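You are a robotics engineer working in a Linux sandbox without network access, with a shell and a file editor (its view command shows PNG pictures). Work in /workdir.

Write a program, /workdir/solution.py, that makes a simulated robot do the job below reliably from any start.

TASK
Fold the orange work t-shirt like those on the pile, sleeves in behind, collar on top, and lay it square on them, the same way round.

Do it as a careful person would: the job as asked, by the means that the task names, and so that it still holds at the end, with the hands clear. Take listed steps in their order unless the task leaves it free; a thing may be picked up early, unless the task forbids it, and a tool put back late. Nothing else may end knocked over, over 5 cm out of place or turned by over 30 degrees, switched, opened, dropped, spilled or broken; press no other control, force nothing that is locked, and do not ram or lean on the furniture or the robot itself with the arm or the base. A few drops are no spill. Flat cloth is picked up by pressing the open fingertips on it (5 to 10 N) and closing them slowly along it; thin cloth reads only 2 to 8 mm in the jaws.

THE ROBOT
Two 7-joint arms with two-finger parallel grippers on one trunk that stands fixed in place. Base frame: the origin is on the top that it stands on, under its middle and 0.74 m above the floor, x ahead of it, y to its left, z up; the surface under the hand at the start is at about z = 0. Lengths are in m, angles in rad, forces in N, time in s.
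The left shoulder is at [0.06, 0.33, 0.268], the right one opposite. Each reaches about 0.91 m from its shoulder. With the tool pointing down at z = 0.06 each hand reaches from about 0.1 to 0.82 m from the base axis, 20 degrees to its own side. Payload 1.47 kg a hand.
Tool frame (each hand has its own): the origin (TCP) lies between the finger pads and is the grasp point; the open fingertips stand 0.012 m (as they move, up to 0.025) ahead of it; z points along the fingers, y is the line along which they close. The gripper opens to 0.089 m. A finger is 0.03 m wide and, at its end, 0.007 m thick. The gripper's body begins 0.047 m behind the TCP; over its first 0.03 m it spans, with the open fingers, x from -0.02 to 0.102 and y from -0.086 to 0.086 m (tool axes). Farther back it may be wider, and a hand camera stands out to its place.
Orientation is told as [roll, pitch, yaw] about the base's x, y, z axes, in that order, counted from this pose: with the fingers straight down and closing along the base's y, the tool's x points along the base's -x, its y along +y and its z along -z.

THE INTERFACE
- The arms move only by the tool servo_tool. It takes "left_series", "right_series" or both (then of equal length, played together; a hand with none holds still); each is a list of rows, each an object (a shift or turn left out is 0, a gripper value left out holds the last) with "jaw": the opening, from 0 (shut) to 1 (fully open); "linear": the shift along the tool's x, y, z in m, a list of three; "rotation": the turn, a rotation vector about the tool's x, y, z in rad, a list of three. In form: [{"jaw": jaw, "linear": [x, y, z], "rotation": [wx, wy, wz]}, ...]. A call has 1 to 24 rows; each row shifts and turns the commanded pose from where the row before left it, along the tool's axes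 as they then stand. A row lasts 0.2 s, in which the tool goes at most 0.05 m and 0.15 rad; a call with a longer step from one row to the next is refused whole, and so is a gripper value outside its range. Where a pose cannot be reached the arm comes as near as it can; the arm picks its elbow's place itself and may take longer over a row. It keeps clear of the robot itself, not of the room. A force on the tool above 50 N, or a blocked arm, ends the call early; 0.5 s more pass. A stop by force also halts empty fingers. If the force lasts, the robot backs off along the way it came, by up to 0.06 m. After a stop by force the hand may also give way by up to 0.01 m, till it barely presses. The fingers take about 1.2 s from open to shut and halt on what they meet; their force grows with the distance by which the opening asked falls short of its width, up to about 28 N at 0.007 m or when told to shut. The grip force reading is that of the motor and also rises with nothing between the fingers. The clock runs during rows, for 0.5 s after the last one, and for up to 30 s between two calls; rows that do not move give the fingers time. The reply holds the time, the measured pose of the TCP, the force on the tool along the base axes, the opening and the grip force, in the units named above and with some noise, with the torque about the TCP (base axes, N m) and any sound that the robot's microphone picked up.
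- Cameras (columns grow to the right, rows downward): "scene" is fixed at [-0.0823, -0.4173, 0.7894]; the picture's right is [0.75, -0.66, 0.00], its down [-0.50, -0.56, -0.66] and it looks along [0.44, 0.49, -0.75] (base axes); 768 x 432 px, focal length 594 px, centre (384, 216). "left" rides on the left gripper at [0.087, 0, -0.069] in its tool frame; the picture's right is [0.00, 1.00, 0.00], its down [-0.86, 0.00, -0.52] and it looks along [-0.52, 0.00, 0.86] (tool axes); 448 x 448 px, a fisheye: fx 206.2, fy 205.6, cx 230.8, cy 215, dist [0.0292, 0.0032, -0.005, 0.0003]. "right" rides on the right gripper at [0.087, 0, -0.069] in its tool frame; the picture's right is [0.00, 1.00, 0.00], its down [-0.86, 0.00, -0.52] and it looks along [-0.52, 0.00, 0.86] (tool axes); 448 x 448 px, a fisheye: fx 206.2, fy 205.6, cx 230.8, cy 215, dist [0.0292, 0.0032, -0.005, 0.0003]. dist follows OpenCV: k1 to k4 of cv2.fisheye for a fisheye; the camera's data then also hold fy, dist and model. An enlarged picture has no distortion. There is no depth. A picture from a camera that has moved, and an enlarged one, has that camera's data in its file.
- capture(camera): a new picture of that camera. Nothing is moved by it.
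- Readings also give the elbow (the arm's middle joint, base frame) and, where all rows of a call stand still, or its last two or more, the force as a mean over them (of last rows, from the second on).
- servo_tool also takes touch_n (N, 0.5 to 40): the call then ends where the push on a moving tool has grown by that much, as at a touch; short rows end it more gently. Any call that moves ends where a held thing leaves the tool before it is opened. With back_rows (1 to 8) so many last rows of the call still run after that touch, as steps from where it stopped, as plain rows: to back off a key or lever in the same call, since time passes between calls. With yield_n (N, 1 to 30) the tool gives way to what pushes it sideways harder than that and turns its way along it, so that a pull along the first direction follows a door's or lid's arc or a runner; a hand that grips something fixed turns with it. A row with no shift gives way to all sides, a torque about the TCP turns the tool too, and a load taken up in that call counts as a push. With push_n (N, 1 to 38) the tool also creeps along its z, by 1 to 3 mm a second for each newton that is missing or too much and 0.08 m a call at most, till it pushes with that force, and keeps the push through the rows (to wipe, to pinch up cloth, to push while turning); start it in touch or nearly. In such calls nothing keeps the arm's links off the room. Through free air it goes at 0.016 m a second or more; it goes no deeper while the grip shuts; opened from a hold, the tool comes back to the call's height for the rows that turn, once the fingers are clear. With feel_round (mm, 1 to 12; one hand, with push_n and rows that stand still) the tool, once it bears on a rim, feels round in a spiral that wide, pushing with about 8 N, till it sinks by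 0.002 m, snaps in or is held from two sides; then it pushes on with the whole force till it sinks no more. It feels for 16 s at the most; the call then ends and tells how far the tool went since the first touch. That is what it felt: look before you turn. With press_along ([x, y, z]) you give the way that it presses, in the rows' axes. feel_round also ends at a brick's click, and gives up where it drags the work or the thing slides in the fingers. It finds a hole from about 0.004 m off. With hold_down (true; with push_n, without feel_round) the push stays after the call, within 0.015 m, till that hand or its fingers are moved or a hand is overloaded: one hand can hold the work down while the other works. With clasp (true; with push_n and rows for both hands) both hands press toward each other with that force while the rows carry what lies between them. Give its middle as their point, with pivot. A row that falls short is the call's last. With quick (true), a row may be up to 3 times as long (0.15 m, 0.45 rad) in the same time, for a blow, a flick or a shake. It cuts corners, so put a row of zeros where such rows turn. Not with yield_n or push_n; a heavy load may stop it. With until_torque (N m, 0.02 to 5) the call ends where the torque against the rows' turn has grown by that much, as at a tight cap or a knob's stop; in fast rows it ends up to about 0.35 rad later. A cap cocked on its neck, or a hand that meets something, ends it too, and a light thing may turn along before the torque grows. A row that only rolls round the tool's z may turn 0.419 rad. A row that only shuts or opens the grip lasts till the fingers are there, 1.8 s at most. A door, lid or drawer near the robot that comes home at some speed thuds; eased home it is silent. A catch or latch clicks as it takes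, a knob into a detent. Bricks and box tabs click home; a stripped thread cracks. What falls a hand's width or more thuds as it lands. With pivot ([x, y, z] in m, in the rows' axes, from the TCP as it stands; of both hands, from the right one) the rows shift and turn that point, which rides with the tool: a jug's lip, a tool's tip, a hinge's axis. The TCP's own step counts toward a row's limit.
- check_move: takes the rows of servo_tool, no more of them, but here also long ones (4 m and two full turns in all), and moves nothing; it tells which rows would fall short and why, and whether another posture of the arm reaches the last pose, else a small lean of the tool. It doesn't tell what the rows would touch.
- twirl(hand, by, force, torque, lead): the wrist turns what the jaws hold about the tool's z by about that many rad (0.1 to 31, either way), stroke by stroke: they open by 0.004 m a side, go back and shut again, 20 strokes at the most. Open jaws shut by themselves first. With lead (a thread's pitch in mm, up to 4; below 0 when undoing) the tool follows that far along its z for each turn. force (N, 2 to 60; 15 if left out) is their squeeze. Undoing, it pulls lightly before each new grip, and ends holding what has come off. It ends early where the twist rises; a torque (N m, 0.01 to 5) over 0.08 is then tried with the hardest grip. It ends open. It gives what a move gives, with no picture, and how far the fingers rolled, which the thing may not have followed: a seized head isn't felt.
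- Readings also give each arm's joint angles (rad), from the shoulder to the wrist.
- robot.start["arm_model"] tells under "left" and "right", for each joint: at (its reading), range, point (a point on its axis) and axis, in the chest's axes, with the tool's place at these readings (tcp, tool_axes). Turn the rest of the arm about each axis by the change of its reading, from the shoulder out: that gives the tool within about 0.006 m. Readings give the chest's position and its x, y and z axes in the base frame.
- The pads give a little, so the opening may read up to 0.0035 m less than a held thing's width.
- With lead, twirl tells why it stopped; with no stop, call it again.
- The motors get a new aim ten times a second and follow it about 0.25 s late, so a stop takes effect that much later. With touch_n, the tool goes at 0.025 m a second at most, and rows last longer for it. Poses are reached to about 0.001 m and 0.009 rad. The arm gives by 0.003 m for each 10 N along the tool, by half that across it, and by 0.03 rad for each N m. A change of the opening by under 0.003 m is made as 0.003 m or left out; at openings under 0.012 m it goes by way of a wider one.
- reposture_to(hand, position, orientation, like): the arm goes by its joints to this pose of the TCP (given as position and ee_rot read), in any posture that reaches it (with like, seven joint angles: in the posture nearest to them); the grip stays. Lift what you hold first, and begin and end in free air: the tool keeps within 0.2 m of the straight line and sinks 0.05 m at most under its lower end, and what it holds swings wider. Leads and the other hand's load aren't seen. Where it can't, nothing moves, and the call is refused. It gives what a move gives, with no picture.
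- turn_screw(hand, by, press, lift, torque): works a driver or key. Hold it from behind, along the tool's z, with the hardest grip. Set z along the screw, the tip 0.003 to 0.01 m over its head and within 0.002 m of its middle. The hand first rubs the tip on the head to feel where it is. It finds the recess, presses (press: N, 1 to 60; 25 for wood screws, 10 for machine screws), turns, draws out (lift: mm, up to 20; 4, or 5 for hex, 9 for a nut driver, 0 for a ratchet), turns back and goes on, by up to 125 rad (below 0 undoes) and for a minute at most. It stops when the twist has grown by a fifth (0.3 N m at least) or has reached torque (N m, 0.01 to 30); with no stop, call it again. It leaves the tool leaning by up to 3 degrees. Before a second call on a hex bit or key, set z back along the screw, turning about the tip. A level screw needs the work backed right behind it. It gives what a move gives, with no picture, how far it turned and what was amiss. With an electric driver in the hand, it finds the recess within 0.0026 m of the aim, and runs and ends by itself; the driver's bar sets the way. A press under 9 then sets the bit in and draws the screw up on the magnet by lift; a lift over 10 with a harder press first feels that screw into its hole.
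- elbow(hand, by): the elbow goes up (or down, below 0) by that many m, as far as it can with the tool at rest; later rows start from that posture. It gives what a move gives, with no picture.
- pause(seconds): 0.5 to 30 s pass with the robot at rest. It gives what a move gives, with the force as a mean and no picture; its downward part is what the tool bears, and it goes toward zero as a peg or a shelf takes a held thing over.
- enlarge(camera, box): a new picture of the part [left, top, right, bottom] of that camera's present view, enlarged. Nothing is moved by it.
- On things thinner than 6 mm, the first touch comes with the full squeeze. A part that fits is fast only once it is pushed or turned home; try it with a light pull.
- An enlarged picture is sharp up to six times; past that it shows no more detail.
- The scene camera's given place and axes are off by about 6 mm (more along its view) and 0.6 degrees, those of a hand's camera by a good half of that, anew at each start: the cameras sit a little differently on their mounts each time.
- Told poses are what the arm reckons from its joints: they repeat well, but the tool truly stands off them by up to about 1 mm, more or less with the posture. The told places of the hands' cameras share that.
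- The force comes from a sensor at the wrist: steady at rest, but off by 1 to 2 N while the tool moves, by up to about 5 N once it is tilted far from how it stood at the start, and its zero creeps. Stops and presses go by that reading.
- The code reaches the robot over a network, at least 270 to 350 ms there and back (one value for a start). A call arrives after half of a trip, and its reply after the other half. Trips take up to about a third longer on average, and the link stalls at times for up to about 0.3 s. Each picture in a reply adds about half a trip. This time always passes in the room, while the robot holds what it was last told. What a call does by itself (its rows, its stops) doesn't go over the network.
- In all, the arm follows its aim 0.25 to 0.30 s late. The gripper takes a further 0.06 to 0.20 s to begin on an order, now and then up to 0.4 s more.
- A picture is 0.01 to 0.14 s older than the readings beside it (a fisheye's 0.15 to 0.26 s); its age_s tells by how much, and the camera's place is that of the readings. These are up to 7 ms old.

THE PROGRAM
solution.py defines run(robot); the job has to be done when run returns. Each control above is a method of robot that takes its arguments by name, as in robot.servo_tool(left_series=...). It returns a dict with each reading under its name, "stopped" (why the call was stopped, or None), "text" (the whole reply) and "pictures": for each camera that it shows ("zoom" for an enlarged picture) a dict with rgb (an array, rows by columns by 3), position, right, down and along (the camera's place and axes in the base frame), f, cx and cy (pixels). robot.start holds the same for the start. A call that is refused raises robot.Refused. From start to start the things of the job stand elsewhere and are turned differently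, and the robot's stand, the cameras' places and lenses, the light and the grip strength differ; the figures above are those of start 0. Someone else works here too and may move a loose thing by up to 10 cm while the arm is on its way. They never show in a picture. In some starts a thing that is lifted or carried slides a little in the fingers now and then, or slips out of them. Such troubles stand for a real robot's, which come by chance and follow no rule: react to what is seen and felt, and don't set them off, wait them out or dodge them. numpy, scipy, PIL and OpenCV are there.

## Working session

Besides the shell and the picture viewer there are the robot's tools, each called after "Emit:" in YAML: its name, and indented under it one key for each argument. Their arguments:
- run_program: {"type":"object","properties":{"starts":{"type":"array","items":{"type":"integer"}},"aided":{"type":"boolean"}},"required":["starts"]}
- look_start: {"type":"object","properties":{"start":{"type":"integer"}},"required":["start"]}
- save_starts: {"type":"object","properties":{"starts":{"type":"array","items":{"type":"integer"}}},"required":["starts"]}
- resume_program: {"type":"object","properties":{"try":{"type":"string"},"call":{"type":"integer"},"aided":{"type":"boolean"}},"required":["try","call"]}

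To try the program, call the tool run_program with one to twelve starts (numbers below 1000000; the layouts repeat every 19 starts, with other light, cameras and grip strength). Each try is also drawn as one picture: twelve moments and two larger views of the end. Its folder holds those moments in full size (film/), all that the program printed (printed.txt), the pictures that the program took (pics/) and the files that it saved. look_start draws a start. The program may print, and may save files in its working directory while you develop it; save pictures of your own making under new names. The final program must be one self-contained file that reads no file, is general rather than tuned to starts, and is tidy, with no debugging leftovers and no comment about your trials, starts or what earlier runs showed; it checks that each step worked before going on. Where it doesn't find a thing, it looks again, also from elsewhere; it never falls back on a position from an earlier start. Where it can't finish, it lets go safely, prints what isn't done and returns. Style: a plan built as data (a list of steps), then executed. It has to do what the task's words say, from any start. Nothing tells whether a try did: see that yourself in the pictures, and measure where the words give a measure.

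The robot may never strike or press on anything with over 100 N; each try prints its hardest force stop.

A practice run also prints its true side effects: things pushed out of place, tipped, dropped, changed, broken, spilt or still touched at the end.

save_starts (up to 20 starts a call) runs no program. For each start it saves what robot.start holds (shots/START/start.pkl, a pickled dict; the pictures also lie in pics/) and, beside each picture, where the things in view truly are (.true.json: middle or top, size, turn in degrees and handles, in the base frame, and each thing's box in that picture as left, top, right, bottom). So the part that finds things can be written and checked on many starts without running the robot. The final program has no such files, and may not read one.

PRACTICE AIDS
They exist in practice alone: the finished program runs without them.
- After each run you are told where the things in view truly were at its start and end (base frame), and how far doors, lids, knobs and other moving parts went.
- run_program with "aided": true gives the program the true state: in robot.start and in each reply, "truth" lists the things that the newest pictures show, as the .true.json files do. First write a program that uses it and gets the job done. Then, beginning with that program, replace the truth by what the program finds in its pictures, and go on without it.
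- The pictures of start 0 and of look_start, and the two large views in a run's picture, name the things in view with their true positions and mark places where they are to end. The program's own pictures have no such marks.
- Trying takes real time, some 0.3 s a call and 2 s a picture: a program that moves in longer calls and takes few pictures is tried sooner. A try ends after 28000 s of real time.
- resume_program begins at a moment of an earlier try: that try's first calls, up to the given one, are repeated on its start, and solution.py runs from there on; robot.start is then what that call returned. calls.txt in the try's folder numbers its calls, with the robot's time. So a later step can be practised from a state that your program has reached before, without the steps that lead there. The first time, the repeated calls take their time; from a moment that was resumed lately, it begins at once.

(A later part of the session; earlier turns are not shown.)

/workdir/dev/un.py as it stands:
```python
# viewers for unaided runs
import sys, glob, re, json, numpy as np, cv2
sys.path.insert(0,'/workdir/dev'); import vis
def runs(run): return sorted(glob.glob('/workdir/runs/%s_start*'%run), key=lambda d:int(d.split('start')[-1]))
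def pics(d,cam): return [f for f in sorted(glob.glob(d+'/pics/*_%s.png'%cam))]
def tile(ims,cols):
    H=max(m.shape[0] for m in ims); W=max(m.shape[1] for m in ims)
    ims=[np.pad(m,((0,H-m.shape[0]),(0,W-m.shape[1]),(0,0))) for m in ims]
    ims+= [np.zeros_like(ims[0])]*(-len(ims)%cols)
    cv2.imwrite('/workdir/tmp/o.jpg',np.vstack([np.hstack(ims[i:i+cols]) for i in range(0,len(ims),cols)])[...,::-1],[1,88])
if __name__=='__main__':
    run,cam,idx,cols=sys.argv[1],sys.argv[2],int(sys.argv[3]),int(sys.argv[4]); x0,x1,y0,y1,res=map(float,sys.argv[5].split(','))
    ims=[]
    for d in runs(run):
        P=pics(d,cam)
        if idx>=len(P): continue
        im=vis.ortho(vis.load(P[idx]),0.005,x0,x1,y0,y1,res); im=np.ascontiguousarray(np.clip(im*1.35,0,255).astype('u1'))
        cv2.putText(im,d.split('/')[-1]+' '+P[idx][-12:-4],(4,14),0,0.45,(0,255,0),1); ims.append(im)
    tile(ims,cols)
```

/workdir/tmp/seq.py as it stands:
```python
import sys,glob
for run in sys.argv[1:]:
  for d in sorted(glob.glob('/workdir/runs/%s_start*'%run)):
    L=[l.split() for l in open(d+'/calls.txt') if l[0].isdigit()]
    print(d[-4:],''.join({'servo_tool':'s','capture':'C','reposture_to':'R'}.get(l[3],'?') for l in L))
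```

Emit:
run_program:
  starts: [3241,4185,4205,4226,4246,4266,4289,4309,4316,4332,4358,4377]

```text
start 3241: the program ran to its end; ended at 320 s after 116 calls; force stops 0; side effects: none; picture: runs/048_start3241/film.png
truly, at the start (base frame, m): orange work t-shirt middle [0.217, -0.156, 0.017], its own corners (two of the hem, then the upper outer ends) [[0.43, 0.044, 0.002], [-0.003, -0.107, 0.002], [0.374, -0.381, 0.002], [0.242, -0.08, 0.07]], the middle of its top edge [0.249, -0.21, 0.04], 35% lying open; folded orange t-shirt middle [0.184, -0.664, 0.029], turned -97.0 degrees; folded orange t-shirt middle [0.188, -0.664, 0.009], turned -100.0 degrees
truly, at the end (base frame, m): orange work t-shirt middle [0.172, -0.66, 0.052], its own corners (two of the hem, then the upper outer ends) [[0.307, -0.61, 0.048], [0.286, -0.731, 0.065], [0.208, -0.768, 0.058], [0.291, -0.661, 0.052]], the middle of its top edge [0.35, -0.69, 0.041], 29% lying open; folded orange t-shirt middle [0.182, -0.662, 0.029], turned -98.0 degrees; folded orange t-shirt middle [0.191, -0.67, 0.009], turned -98.0 degrees

start 4185: the program ran to its end; ended at 291 s after 107 calls; force stops 0; side effects: none; picture: runs/048_start4185/film.png
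truly, at the start (base frame, m): orange work t-shirt middle [0.245, -0.171, 0.017], its own corners (two of the hem, then the upper outer ends) [[0.383, 0.087, 0.002], [0.02, -0.194, 0.002], [0.466, -0.334, 0.002], [0.245, -0.091, 0.07]], the middle of its top edge [0.293, -0.212, 0.04], 35% lying open; folded orange t-shirt middle [0.306, -0.7, 0.029], turned -91.0 degrees; folded orange t-shirt middle [0.312, -0.698, 0.009], turned -94.0 degrees
truly, at the end (base frame, m): orange work t-shirt middle [0.292, -0.709, 0.051], its own corners (two of the hem, then the upper outer ends) [[0.428, -0.659, 0.049], [0.431, -0.765, 0.052], [0.377, -0.798, 0.049], [0.4, -0.731, 0.057]], the middle of its top edge [0.467, -0.716, 0.041], 28% lying open; folded orange t-shirt middle [0.31, -0.7, 0.029], turned -91.0 degrees; folded orange t-shirt middle [0.315, -0.702, 0.009], turned -92.0 degrees

start 4205: the program ran to its end; ended at 305 s after 114 calls; force stops 0; side effects: none; picture: runs/048_start4205/film.png
truly, at the start (base frame, m): orange work t-shirt middle [0.247, -0.149, 0.017], its own corners (two of the hem, then the upper outer ends) [[0.32, 0.134, 0.002], [0.033, -0.224, 0.002], [0.499, -0.256, 0.002], [0.228, -0.071, 0.07]], the middle of its top edge [0.302, -0.177, 0.04], 35% lying open; folded orange t-shirt middle [0.212, -0.672, 0.029], turned -74.0 degrees; folded orange t-shirt middle [0.212, -0.666, 0.009], turned -77.0 degrees
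truly, at the end (base frame, m): orange work t-shirt middle [0.212, -0.68, 0.051], its own corners (two of the hem, then the upper outer ends) [[0.322, -0.593, 0.045], [0.327, -0.704, 0.061], [0.273, -0.787, 0.054], [0.342, -0.641, 0.044]], the middle of its top edge [0.393, -0.64, 0.041], 30% lying open; folded orange t-shirt middle [0.217, -0.674, 0.029], turned -73.0 degrees; folded orange t-shirt middle [0.224, -0.675, 0.009], turned -75.0 degrees

start 4226: the program ran to its end; ended at 318 s after 115 calls; force stops 0; side effects: none; picture: runs/048_start4226/film.png
truly, at the start (base frame, m): orange work t-shirt middle [0.237, -0.145, 0.017], its own corners (two of the hem, then the upper outer ends) [[0.363, 0.118, 0.002], [0.013, -0.178, 0.002], [0.464, -0.298, 0.002], [0.233, -0.065, 0.07]], the middle of its top edge [0.286, -0.184, 0.04], 35% lying open; folded orange t-shirt middle [0.247, -0.686, 0.029], turned -105.0 degrees; folded orange t-shirt middle [0.25, -0.678, 0.009], turned -108.0 degrees
truly, at the end (base frame, m): orange work t-shirt middle [0.228, -0.693, 0.052], its own corners (two of the hem, then the upper outer ends) [[0.357, -0.68, 0.059], [0.346, -0.771, 0.052], [0.283, -0.82, 0.047], [0.304, -0.714, 0.044]], the middle of its top edge [0.392, -0.736, 0.041], 28% lying open; folded orange t-shirt middle [0.245, -0.683, 0.029], turned -105.0 degrees; folded orange t-shirt middle [0.252, -0.684, 0.009], turned -106.0 degrees

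start 4246: the program ran to its end; ended at 302 s after 113 calls; force stops 0; side effects: none; picture: runs/048_start4246/film.png
truly, at the start (base frame, m): orange work t-shirt middle [0.23, -0.151, 0.017], its own corners (two of the hem, then the upper outer ends) [[0.351, 0.115, 0.002], [0.007, -0.188, 0.002], [0.46, -0.3, 0.002], [0.224, -0.071, 0.07]], the middle of its top edge [0.28, -0.189, 0.04], 35% lying open; folded orange t-shirt middle [0.264, -0.691, 0.029], turned -84.0 degrees; folded orange t-shirt middle [0.267, -0.681, 0.009], turned -86.0 degrees
truly, at the end (base frame, m): orange work t-shirt middle [0.251, -0.697, 0.052], its own corners (two of the hem, then the upper outer ends) [[0.373, -0.657, 0.047], [0.387, -0.732, 0.056], [0.315, -0.79, 0.064], [0.355, -0.697, 0.045]], the middle of its top edge [0.43, -0.678, 0.041], 29% lying open; folded orange t-shirt middle [0.264, -0.687, 0.029], turned -84.0 degrees; folded orange t-shirt middle [0.272, -0.682, 0.009], turned -85.0 degrees

start 4266: the program ran to its end; ended at 302 s after 114 calls; force stops 0; side effects: none; picture: runs/048_start4266/film.png
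truly, at the start (base frame, m): orange work t-shirt middle [0.233, -0.147, 0.017], its own corners (two of the hem, then the upper outer ends) [[0.355, 0.118, 0.002], [0.009, -0.183, 0.002], [0.462, -0.297, 0.002], [0.228, -0.067, 0.07]], the middle of its top edge [0.283, -0.185, 0.04], 35% lying open; folded orange t-shirt middle [0.166, -0.571, 0.029], turned -92.0 degrees; folded orange t-shirt middle [0.171, -0.57, 0.009], turned -95.0 degrees
truly, at the end (base frame, m): orange work t-shirt middle [0.157, -0.574, 0.051], its own corners (two of the hem, then the upper outer ends) [[0.304, -0.534, 0.042], [0.296, -0.656, 0.046], [0.211, -0.666, 0.06], [0.297, -0.575, 0.043]], the middle of its top edge [0.339, -0.59, 0.041], 29% lying open; folded orange t-shirt middle [0.164, -0.57, 0.029], turned -92.0 degrees; folded orange t-shirt middle [0.175, -0.575, 0.009], turned -93.0 degrees

start 4289: the program ran to its end; ended at 301 s after 114 calls; force stops 0; side effects: none; picture: runs/048_start4289/film.png
truly, at the start (base frame, m): orange work t-shirt middle [0.212, -0.154, 0.017], its own corners (two of the hem, then the upper outer ends) [[0.372, 0.089, 0.002], [-0.014, -0.157, 0.002], [0.416, -0.337, 0.002], [0.218, -0.075, 0.07]], the middle of its top edge [0.255, -0.2, 0.04], 35% lying open; folded orange t-shirt middle [0.246, -0.62, 0.029], turned -85.0 degrees; folded orange t-shirt middle [0.249, -0.611, 0.009], turned -88.0 degrees
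truly, at the end (base frame, m): orange work t-shirt middle [0.234, -0.629, 0.052], its own corners (two of the hem, then the upper outer ends) [[0.355, -0.571, 0.048], [0.37, -0.664, 0.05], [0.293, -0.72, 0.061], [0.346, -0.631, 0.057]], the middle of its top edge [0.415, -0.613, 0.041], 28% lying open; folded orange t-shirt middle [0.248, -0.618, 0.029], turned -85.0 degrees; folded orange t-shirt middle [0.257, -0.615, 0.009], turned -86.0 degrees

start 4309: the program ran to its end; ended at 303 s after 118 calls; force stops 0; side effects: none; picture: runs/048_start4309/film.png
truly, at the start (base frame, m): orange work t-shirt middle [0.256, -0.183, 0.017], its own corners (two of the hem, then the upper outer ends) [[0.422, 0.057, 0.002], [0.029, -0.18, 0.002], [0.455, -0.371, 0.002], [0.264, -0.104, 0.07]], the middle of its top edge [0.298, -0.229, 0.04], 35% lying open; folded orange t-shirt middle [0.265, -0.651, 0.029], turned -86.0 degrees; folded orange t-shirt middle [0.268, -0.643, 0.009], turned -88.0 degrees
truly, at the end (base frame, m): orange work t-shirt middle [0.254, -0.653, 0.051], its own corners (two of the hem, then the upper outer ends) [[0.375, -0.593, 0.059], [0.374, -0.688, 0.06], [0.336, -0.75, 0.05], [0.363, -0.673, 0.05]], the middle of its top edge [0.428, -0.639, 0.041], 29% lying open; folded orange t-shirt middle [0.268, -0.65, 0.029], turned -86.0 degrees; folded orange t-shirt middle [0.276, -0.649, 0.009], turned -88.0 degrees

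start 4316: the program ran to its end; ended at 305 s after 113 calls; force stops 0; side effects: none; picture: runs/048_start4316/film.png
truly, at the start (base frame, m): orange work t-shirt middle [0.227, -0.157, 0.017], its own corners (two of the hem, then the upper outer ends) [[0.46, 0.019, 0.002], [0.013, -0.084, 0.002], [0.359, -0.398, 0.002], [0.26, -0.085, 0.07]], the middle of its top edge [0.253, -0.214, 0.04], 35% lying open; folded orange t-shirt middle [0.209, -0.585, 0.029], turned -95.0 degrees; folded orange t-shirt middle [0.213, -0.588, 0.009], turned -97.0 degrees
truly, at the end (base frame, m): orange work t-shirt middle [0.202, -0.589, 0.052], its own corners (two of the hem, then the upper outer ends) [[0.335, -0.571, 0.052], [0.325, -0.639, 0.049], [0.26, -0.702, 0.055], [0.3, -0.622, 0.05]], the middle of its top edge [0.382, -0.6, 0.041], 28% lying open; folded orange t-shirt middle [0.213, -0.583, 0.029], turned -95.0 degrees; folded orange t-shirt middle [0.223, -0.591, 0.009], turned -96.0 degrees

start 4332: the program ran to its end; ended at 308 s after 116 calls; force stops 0; side effects: none; picture: runs/048_start4332/film.png
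truly, at the start (base frame, m): orange work t-shirt middle [0.244, -0.136, 0.017], its own corners (two of the hem, then the upper outer ends) [[0.412, 0.103, 0.002], [0.017, -0.131, 0.002], [0.442, -0.325, 0.002], [0.253, -0.057, 0.07]], the middle of its top edge [0.286, -0.182, 0.04], 35% lying open; folded orange t-shirt middle [0.266, -0.59, 0.029], turned -106.0 degrees; folded orange t-shirt middle [0.269, -0.58, 0.009], turned -109.0 degrees
truly, at the end (base frame, m): orange work t-shirt middle [0.252, -0.596, 0.051], its own corners (two of the hem, then the upper outer ends) [[0.383, -0.592, 0.053], [0.351, -0.711, 0.044], [0.288, -0.703, 0.058], [0.337, -0.664, 0.061]], the middle of its top edge [0.429, -0.649, 0.041], 30% lying open; folded orange t-shirt middle [0.268, -0.585, 0.029], turned -106.0 degrees; folded orange t-shirt middle [0.275, -0.584, 0.009], turned -107.0 degrees

start 4358: the program ran to its end; ended at 291 s after 111 calls; force stops 0; side effects: none; picture: runs/048_start4358/film.png
truly, at the start (base frame, m): orange work t-shirt middle [0.192, -0.135, 0.017], its own corners (two of the hem, then the upper outer ends) [[0.311, 0.132, 0.002], [-0.031, -0.174, 0.002], [0.423, -0.282, 0.002], [0.186, -0.055, 0.07]], the middle of its top edge [0.242, -0.172, 0.04], 35% lying open; folded orange t-shirt middle [0.229, -0.594, 0.029], turned -82.0 degrees; folded orange t-shirt middle [0.231, -0.582, 0.009], turned -85.0 degrees
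truly, at the end (base frame, m): orange work t-shirt middle [0.218, -0.61, 0.052], its own corners (two of the hem, then the upper outer ends) [[0.346, -0.536, 0.045], [0.362, -0.638, 0.048], [0.271, -0.721, 0.061], [0.318, -0.618, 0.047]], the middle of its top edge [0.401, -0.592, 0.041], 28% lying open; folded orange t-shirt middle [0.227, -0.594, 0.029], turned -81.0 degrees; folded orange t-shirt middle [0.236, -0.587, 0.009], turned -83.0 degrees

start 4377: the program ran to its end; ended at 303 s after 111 calls; force stops 0; side effects: none; picture: runs/048_start4377/film.png
truly, at the start (base frame, m): orange work t-shirt middle [0.192, -0.135, 0.017], its own corners (two of the hem, then the upper outer ends) [[0.311, 0.132, 0.002], [-0.031, -0.174, 0.002], [0.423, -0.282, 0.002], [0.186, -0.055, 0.07]], the middle of its top edge [0.242, -0.172, 0.04], 35% lying open; folded orange t-shirt middle [0.229, -0.594, 0.029], turned -82.0 degrees; folded orange t-shirt middle [0.231, -0.582, 0.009], turned -85.0 degrees
truly, at the end (base frame, m): orange work t-shirt middle [0.208, -0.605, 0.051], its own corners (two of the hem, then the upper outer ends) [[0.336, -0.542, 0.048], [0.345, -0.642, 0.05], [0.288, -0.665, 0.053], [0.315, -0.596, 0.048]], the middle of its top edge [0.387, -0.586, 0.041], 29% lying open; folded orange t-shirt middle [0.225, -0.596, 0.029], turned -82.0 degrees; folded orange t-shirt middle [0.234, -0.59, 0.009], turned -83.0 degrees
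```

```bash
cd /workdir; echo '{"3241":[0.182,-0.662,-98],"4185":[0.31,-0.7,-91],"4205":[0.217,-0.674,-73],"4226":[0.245,-0.683,-105],"4246":[0.264,-0.687,-84],"4266":[0.164,-0.57,-92],"4289":[0.248,-0.618,-85],"4309":[0.268,-0.65,-86],"4316":[0.213,-0.583,-95],"4332":[0.268,-0.585,-106],"4358":[0.227,-0.594,-81],"4377":[0.225,-0.596,-82]}' > dev/ends_048.json; python3 dev/pre.py 048; cp tmp/o.jpg tmp/pre48.jpg; python3 dev/fin.py 048; python3 tmp/seq.py 048; cat runs/048*/printed.txt
```

```text
3241 strip 84.0 stripe 78.0 crease(rel) 5.8 right side 6.4 left side 10.4 crease u -107 mid -20 w 265 top 230 neck 7
4185 strip 85.7 stripe 86.5 crease(rel) 0.1 right side 0.9 left side 1.8 crease u -105 mid -4 w 258 top 225 neck -9
4205 strip 85.4 stripe 81.2 crease(rel) 3.1 right side 6.5 left side 4.7 crease u -111 mid -16 w 264 top 222 neck 1
4226 strip 85.9 stripe 84.8 crease(rel) 0.3 right side 3.4 left side 0.4 crease u -102 mid -8 w 267 top 230 neck -24
4246 strip 85.6 stripe 81.7 crease(rel) 1.7 right side 5.4 left side 4.0 crease u -107 mid -10 w 264 top 242 neck -18
4266 strip 85.5 stripe 81.6 crease(rel) 3.8 right side 4.2 left side 4.8 crease u -104 mid -14 w 257 top 230 neck 1
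4289 strip 85.5 stripe 84.4 crease(rel) 0.8 right side 2.4 left side 1.3 crease u -103 mid -8 w 261 top 227 neck 1
4309 strip 85.4 stripe 86.0 crease(rel) 2.0 right side 3.9 left side 2.2 crease u -104 mid -14 w 262 top 218 neck -19
4316 strip 85.1 stripe 84.3 crease(rel) -0.0 right side -0.3 left side -0.9 crease u -109 mid -12 w 265 top 241 neck -20
4332 strip 84.3 stripe 85.6 crease(rel) -1.5 right side -2.2 left side -1.5 crease u -111 mid -9 w 261 top 238 neck -25
4358 strip 85.9 stripe 82.7 crease(rel) 3.6 right side 4.9 left side 2.4 crease u -100 mid -16 w 268 top 230 neck 4
4377 strip 85.8 stripe 85.3 crease(rel) 1.2 right side 1.8 left side -0.7 crease u -105 mid -11 w 269 top 237 neck -32
3241 cam err [-3.  1.] u -189..180 v -137..155 at u=-.15 [132, -130] 0 [148, -135] .12 [155, -134] stripe [-81.  12.] -1.2
4185 cam err [ 5. -1.] u -193..179 v -154..136 at u=-.15 [122, -131] 0 [129, -144] .12 [137, -154] stripe [-85.   0.] -0.6
4205 cam err [2. 5.] u -178..187 v -149..154 at u=-.15 [124, -129] 0 [140, -141] .12 [153, -147] stripe [-71.   9.] -3.3
4226 cam err [7. 3.] u -190..174 v -159..135 at u=-.15 [128, -135] 0 [132, -151] .12 [134, -159] stripe [-89.  -1.] 0.4
4246 cam err [ 0. -3.] u -186..179 v -143..145 at u=-.15 [123, -135] 0 [138, -142] .12 [145, -140] stripe [-80.   4.] 0.3
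4266 cam err [1. 2.] u -188..183 v -148..162 at u=-.15 [123, -130] 0 [140, -140] .12 [162, -148] stripe [-81.   8.] -3.3
4289 cam err [ 5. -5.] u -188..176 v -146..135 at u=-.15 [127, -124] 0 [129, -140] .12 [134, -143] stripe [-82.   9.] -2.2
4309 cam err [-1.  1.] u -182..178 v -147..147 at u=-.15 [133, -128] 0 [140, -140] .12 [145, -146] stripe [-79.  13.] -2.0
4316 cam err [3. 4.] u -176..186 v -140..139 at u=-.15 [125, -131] 0 [130, -136] .12 [140, -136] stripe [-68.  10.] -0.4
4332 cam err [ 2. -0.] u -189..183 v -156..132 at u=-.15 [126, -134] 0 [128, -149] .12 [133, -149] stripe [-72.   7.] -1.8
4358 cam err [2. 2.] u -180..176 v -157..130 at u=-.15 [121, -133] 0 [125, -153] .12 [130, -155] stripe [-85.   3.] -4.0
4377 cam err [ 3. -2.] u -192..175 v -151..144 at u=-.15 [128, -133] 0 [135, -145] .12 [144, -150] stripe [-87.   4.] -0.9
3241 sCssCsssCsCsssssssCsCsCsCCsssssssCRsCCsssssCRsCCsssssssCsCsCsCsCsssssssCssssssssCCCRsCCssssssssCCCssssssssCsssssssCC
4185 sCssCsssCsCsssssssCsCsCsCCsssssssCRsCCsssssCRsCCsssssssCsCsCsCsCssssssCssssssssCCCRsCCssssssssCCCssssssssCC
4205 sCssCsssCsCsssssssCsCsCsCCsssssssCRsCCsssssCRRsCCsssssssCsCsCsCsCssssssCssssssssCCCRsCCssssssssCCCssssssssCsssssCC
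4226 sCssCsssCsCsssssssCsCsCsCCsssssssCRsCCsssssCRsCCsssssssCsCsCsCsCsssssssCssssssssCCCRsCCssssssssCCCssssssssCssssssCC
4246 sCssCsssCsCsssssssCsCsCsCCsssssssCRsCCsssssCRsCCsssssssCsCsCsCsCssssssCssssssssCCCRsCCssssssssCCCssssssssCsssssCC
4266 sCssCsssCsCsssssssCsCsCsCCsssssssCRsCCsssssCRsCCsssssssCsCsCsCsCsssssssCsssssssCCCRsCCssssssssCCCsssssssCsssssssCC
4289 sCssCsssCsCsssssssCsCsCsCCsssssssCRsCCsssssCRsCCsssssssCsCsCsCsCsssssssCsssssssCCCRsCCssssssssCCCssssssssCssssssCC
4309 sCssCsssCsCsssssssCsCsCsCCsssssssCRsCCsssssCRsCCssssssssssCsCsCsCsCsssssssCssssssssCCCRsCCssssssssCCCssssssssCssssssCC
4316 sCssCsssCsCsssssssCsCsCsCCsssssssCRsCCsssssCRsCCsssssssCsCsCsCsCsssssssCsssssssCCCRsCCssssssssCCCsssssssCssssssCC
4332 RsCssCsssCsCsssssssCsCsCsCCsssssssCRsCCsssssCRRsCCsssssssCRsCsCsCsCsssssssCsssssssCCCRsCCssssssssCCCsssssssCssssssCC
4358 sCssCsssCsCsssssssCsCsCsCCsssssssCRsCCsssssCRsCCsssssssCsCsCsCsCssssssCsssssssCCCRsCCssssssssCCCsssssssCsssssCC
4377 sCssCsssCsCsssssssCsCsCsCCsssssssCRsCCsssssCRsCCsssssssCsCsCsCsCssssssCsssssssCCCRsCCssssssssCCCsssssssCsssssCC
```

View /workdir/tmp/o.jpg

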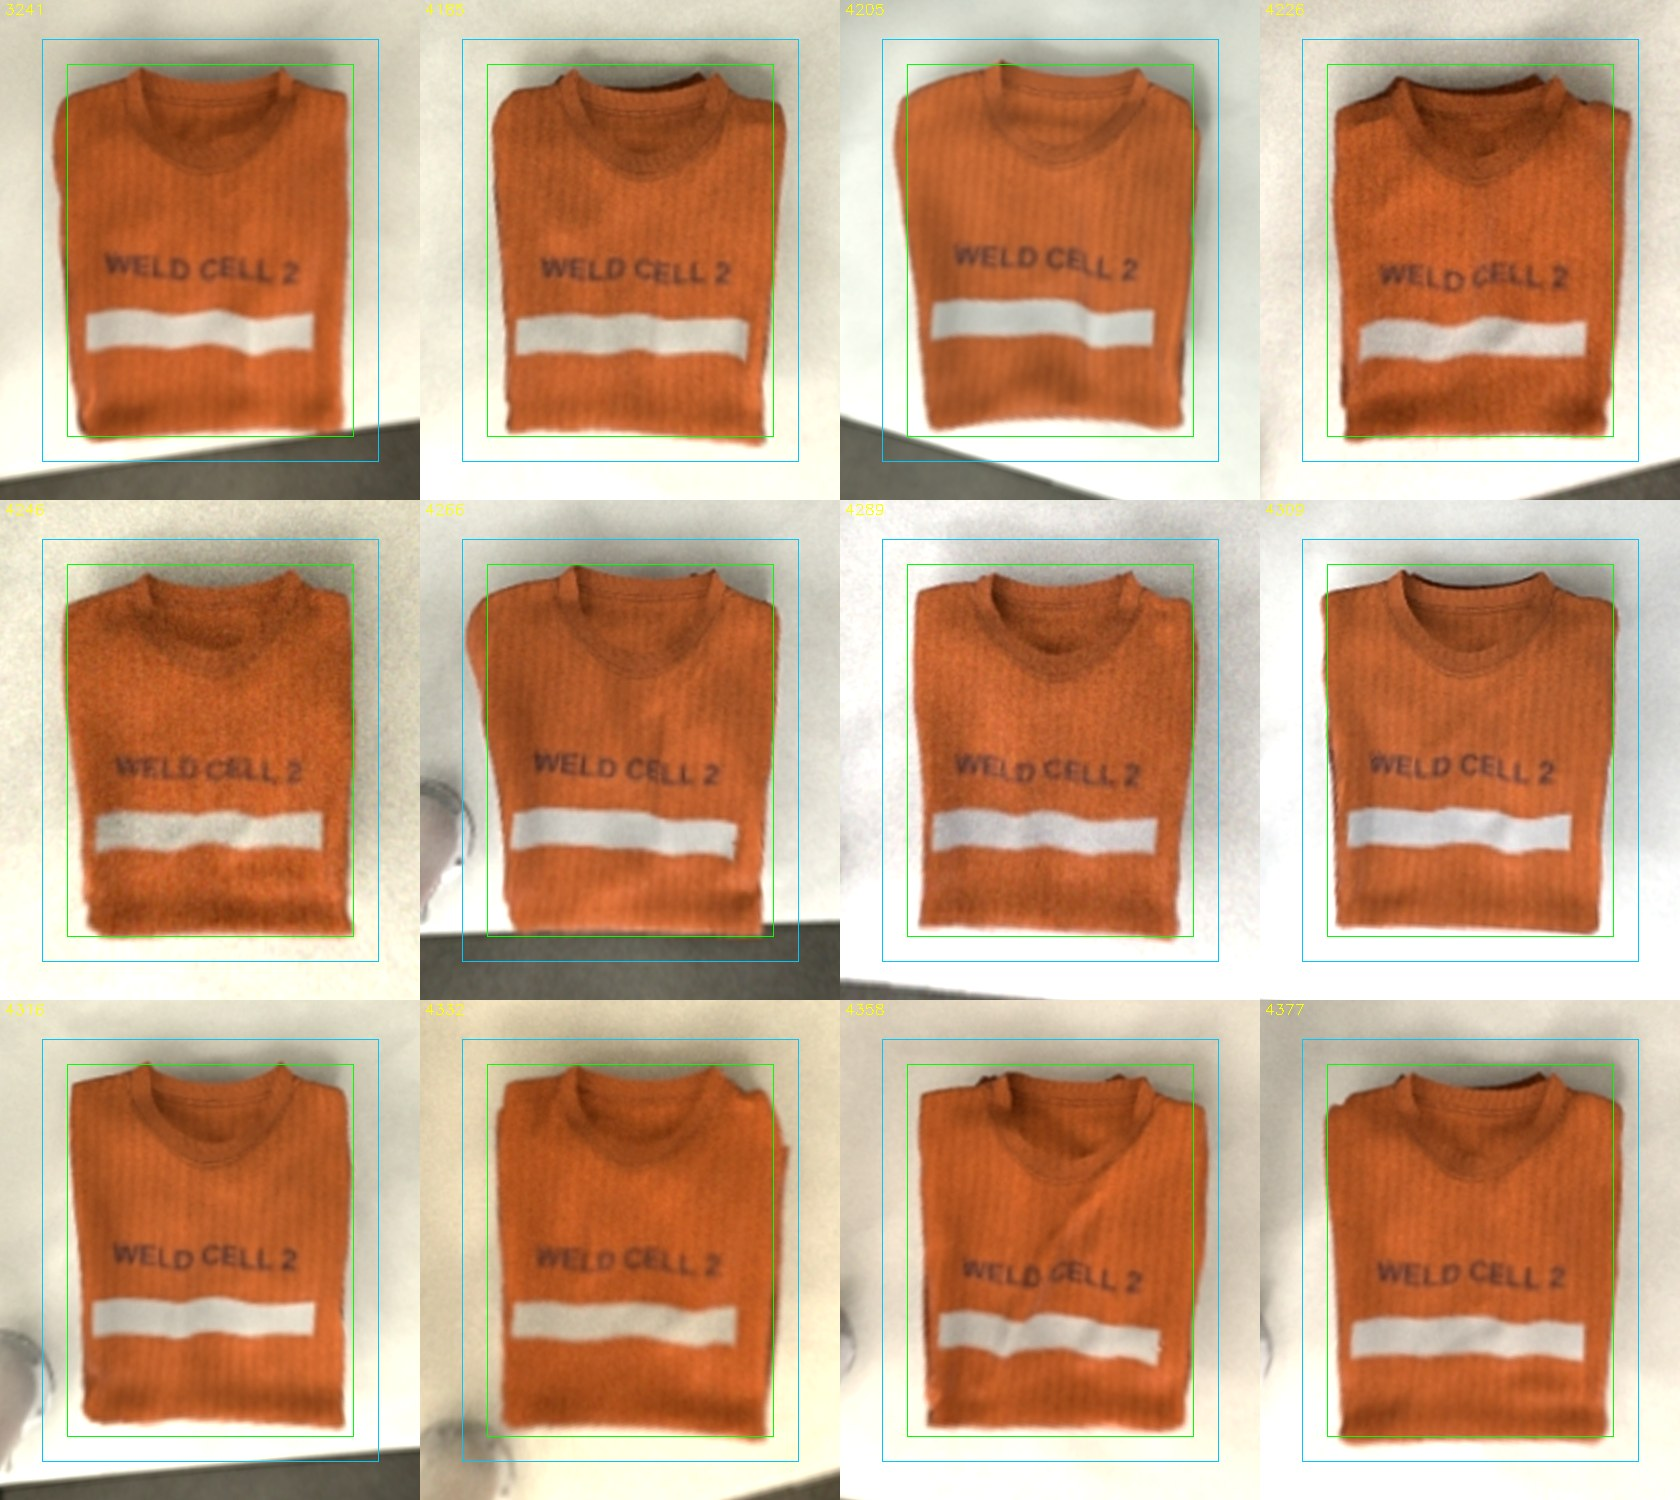

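```bash
cd /workdir; cmp solution.py runs/048_start4377/solution.py && echo "same as tested"; grep -n -i "truth\|open(\|debug\|start [0-9]\|pickle" solution.py; grep -n "print(" solution.py; wc -l solution.py
```

```text
same as tested
621:def lies_open(job):
828:            print(f"Trouble in the step '{name}': {trouble}")
835:        print("Not done: " + "; ".join(name for name, _, _ in PLAN[done:]))
837:        print(f"Not done: the shirt is not square on the pile, it stands out by {overhang(job.pile):.3f} m")
837 solution.py
```

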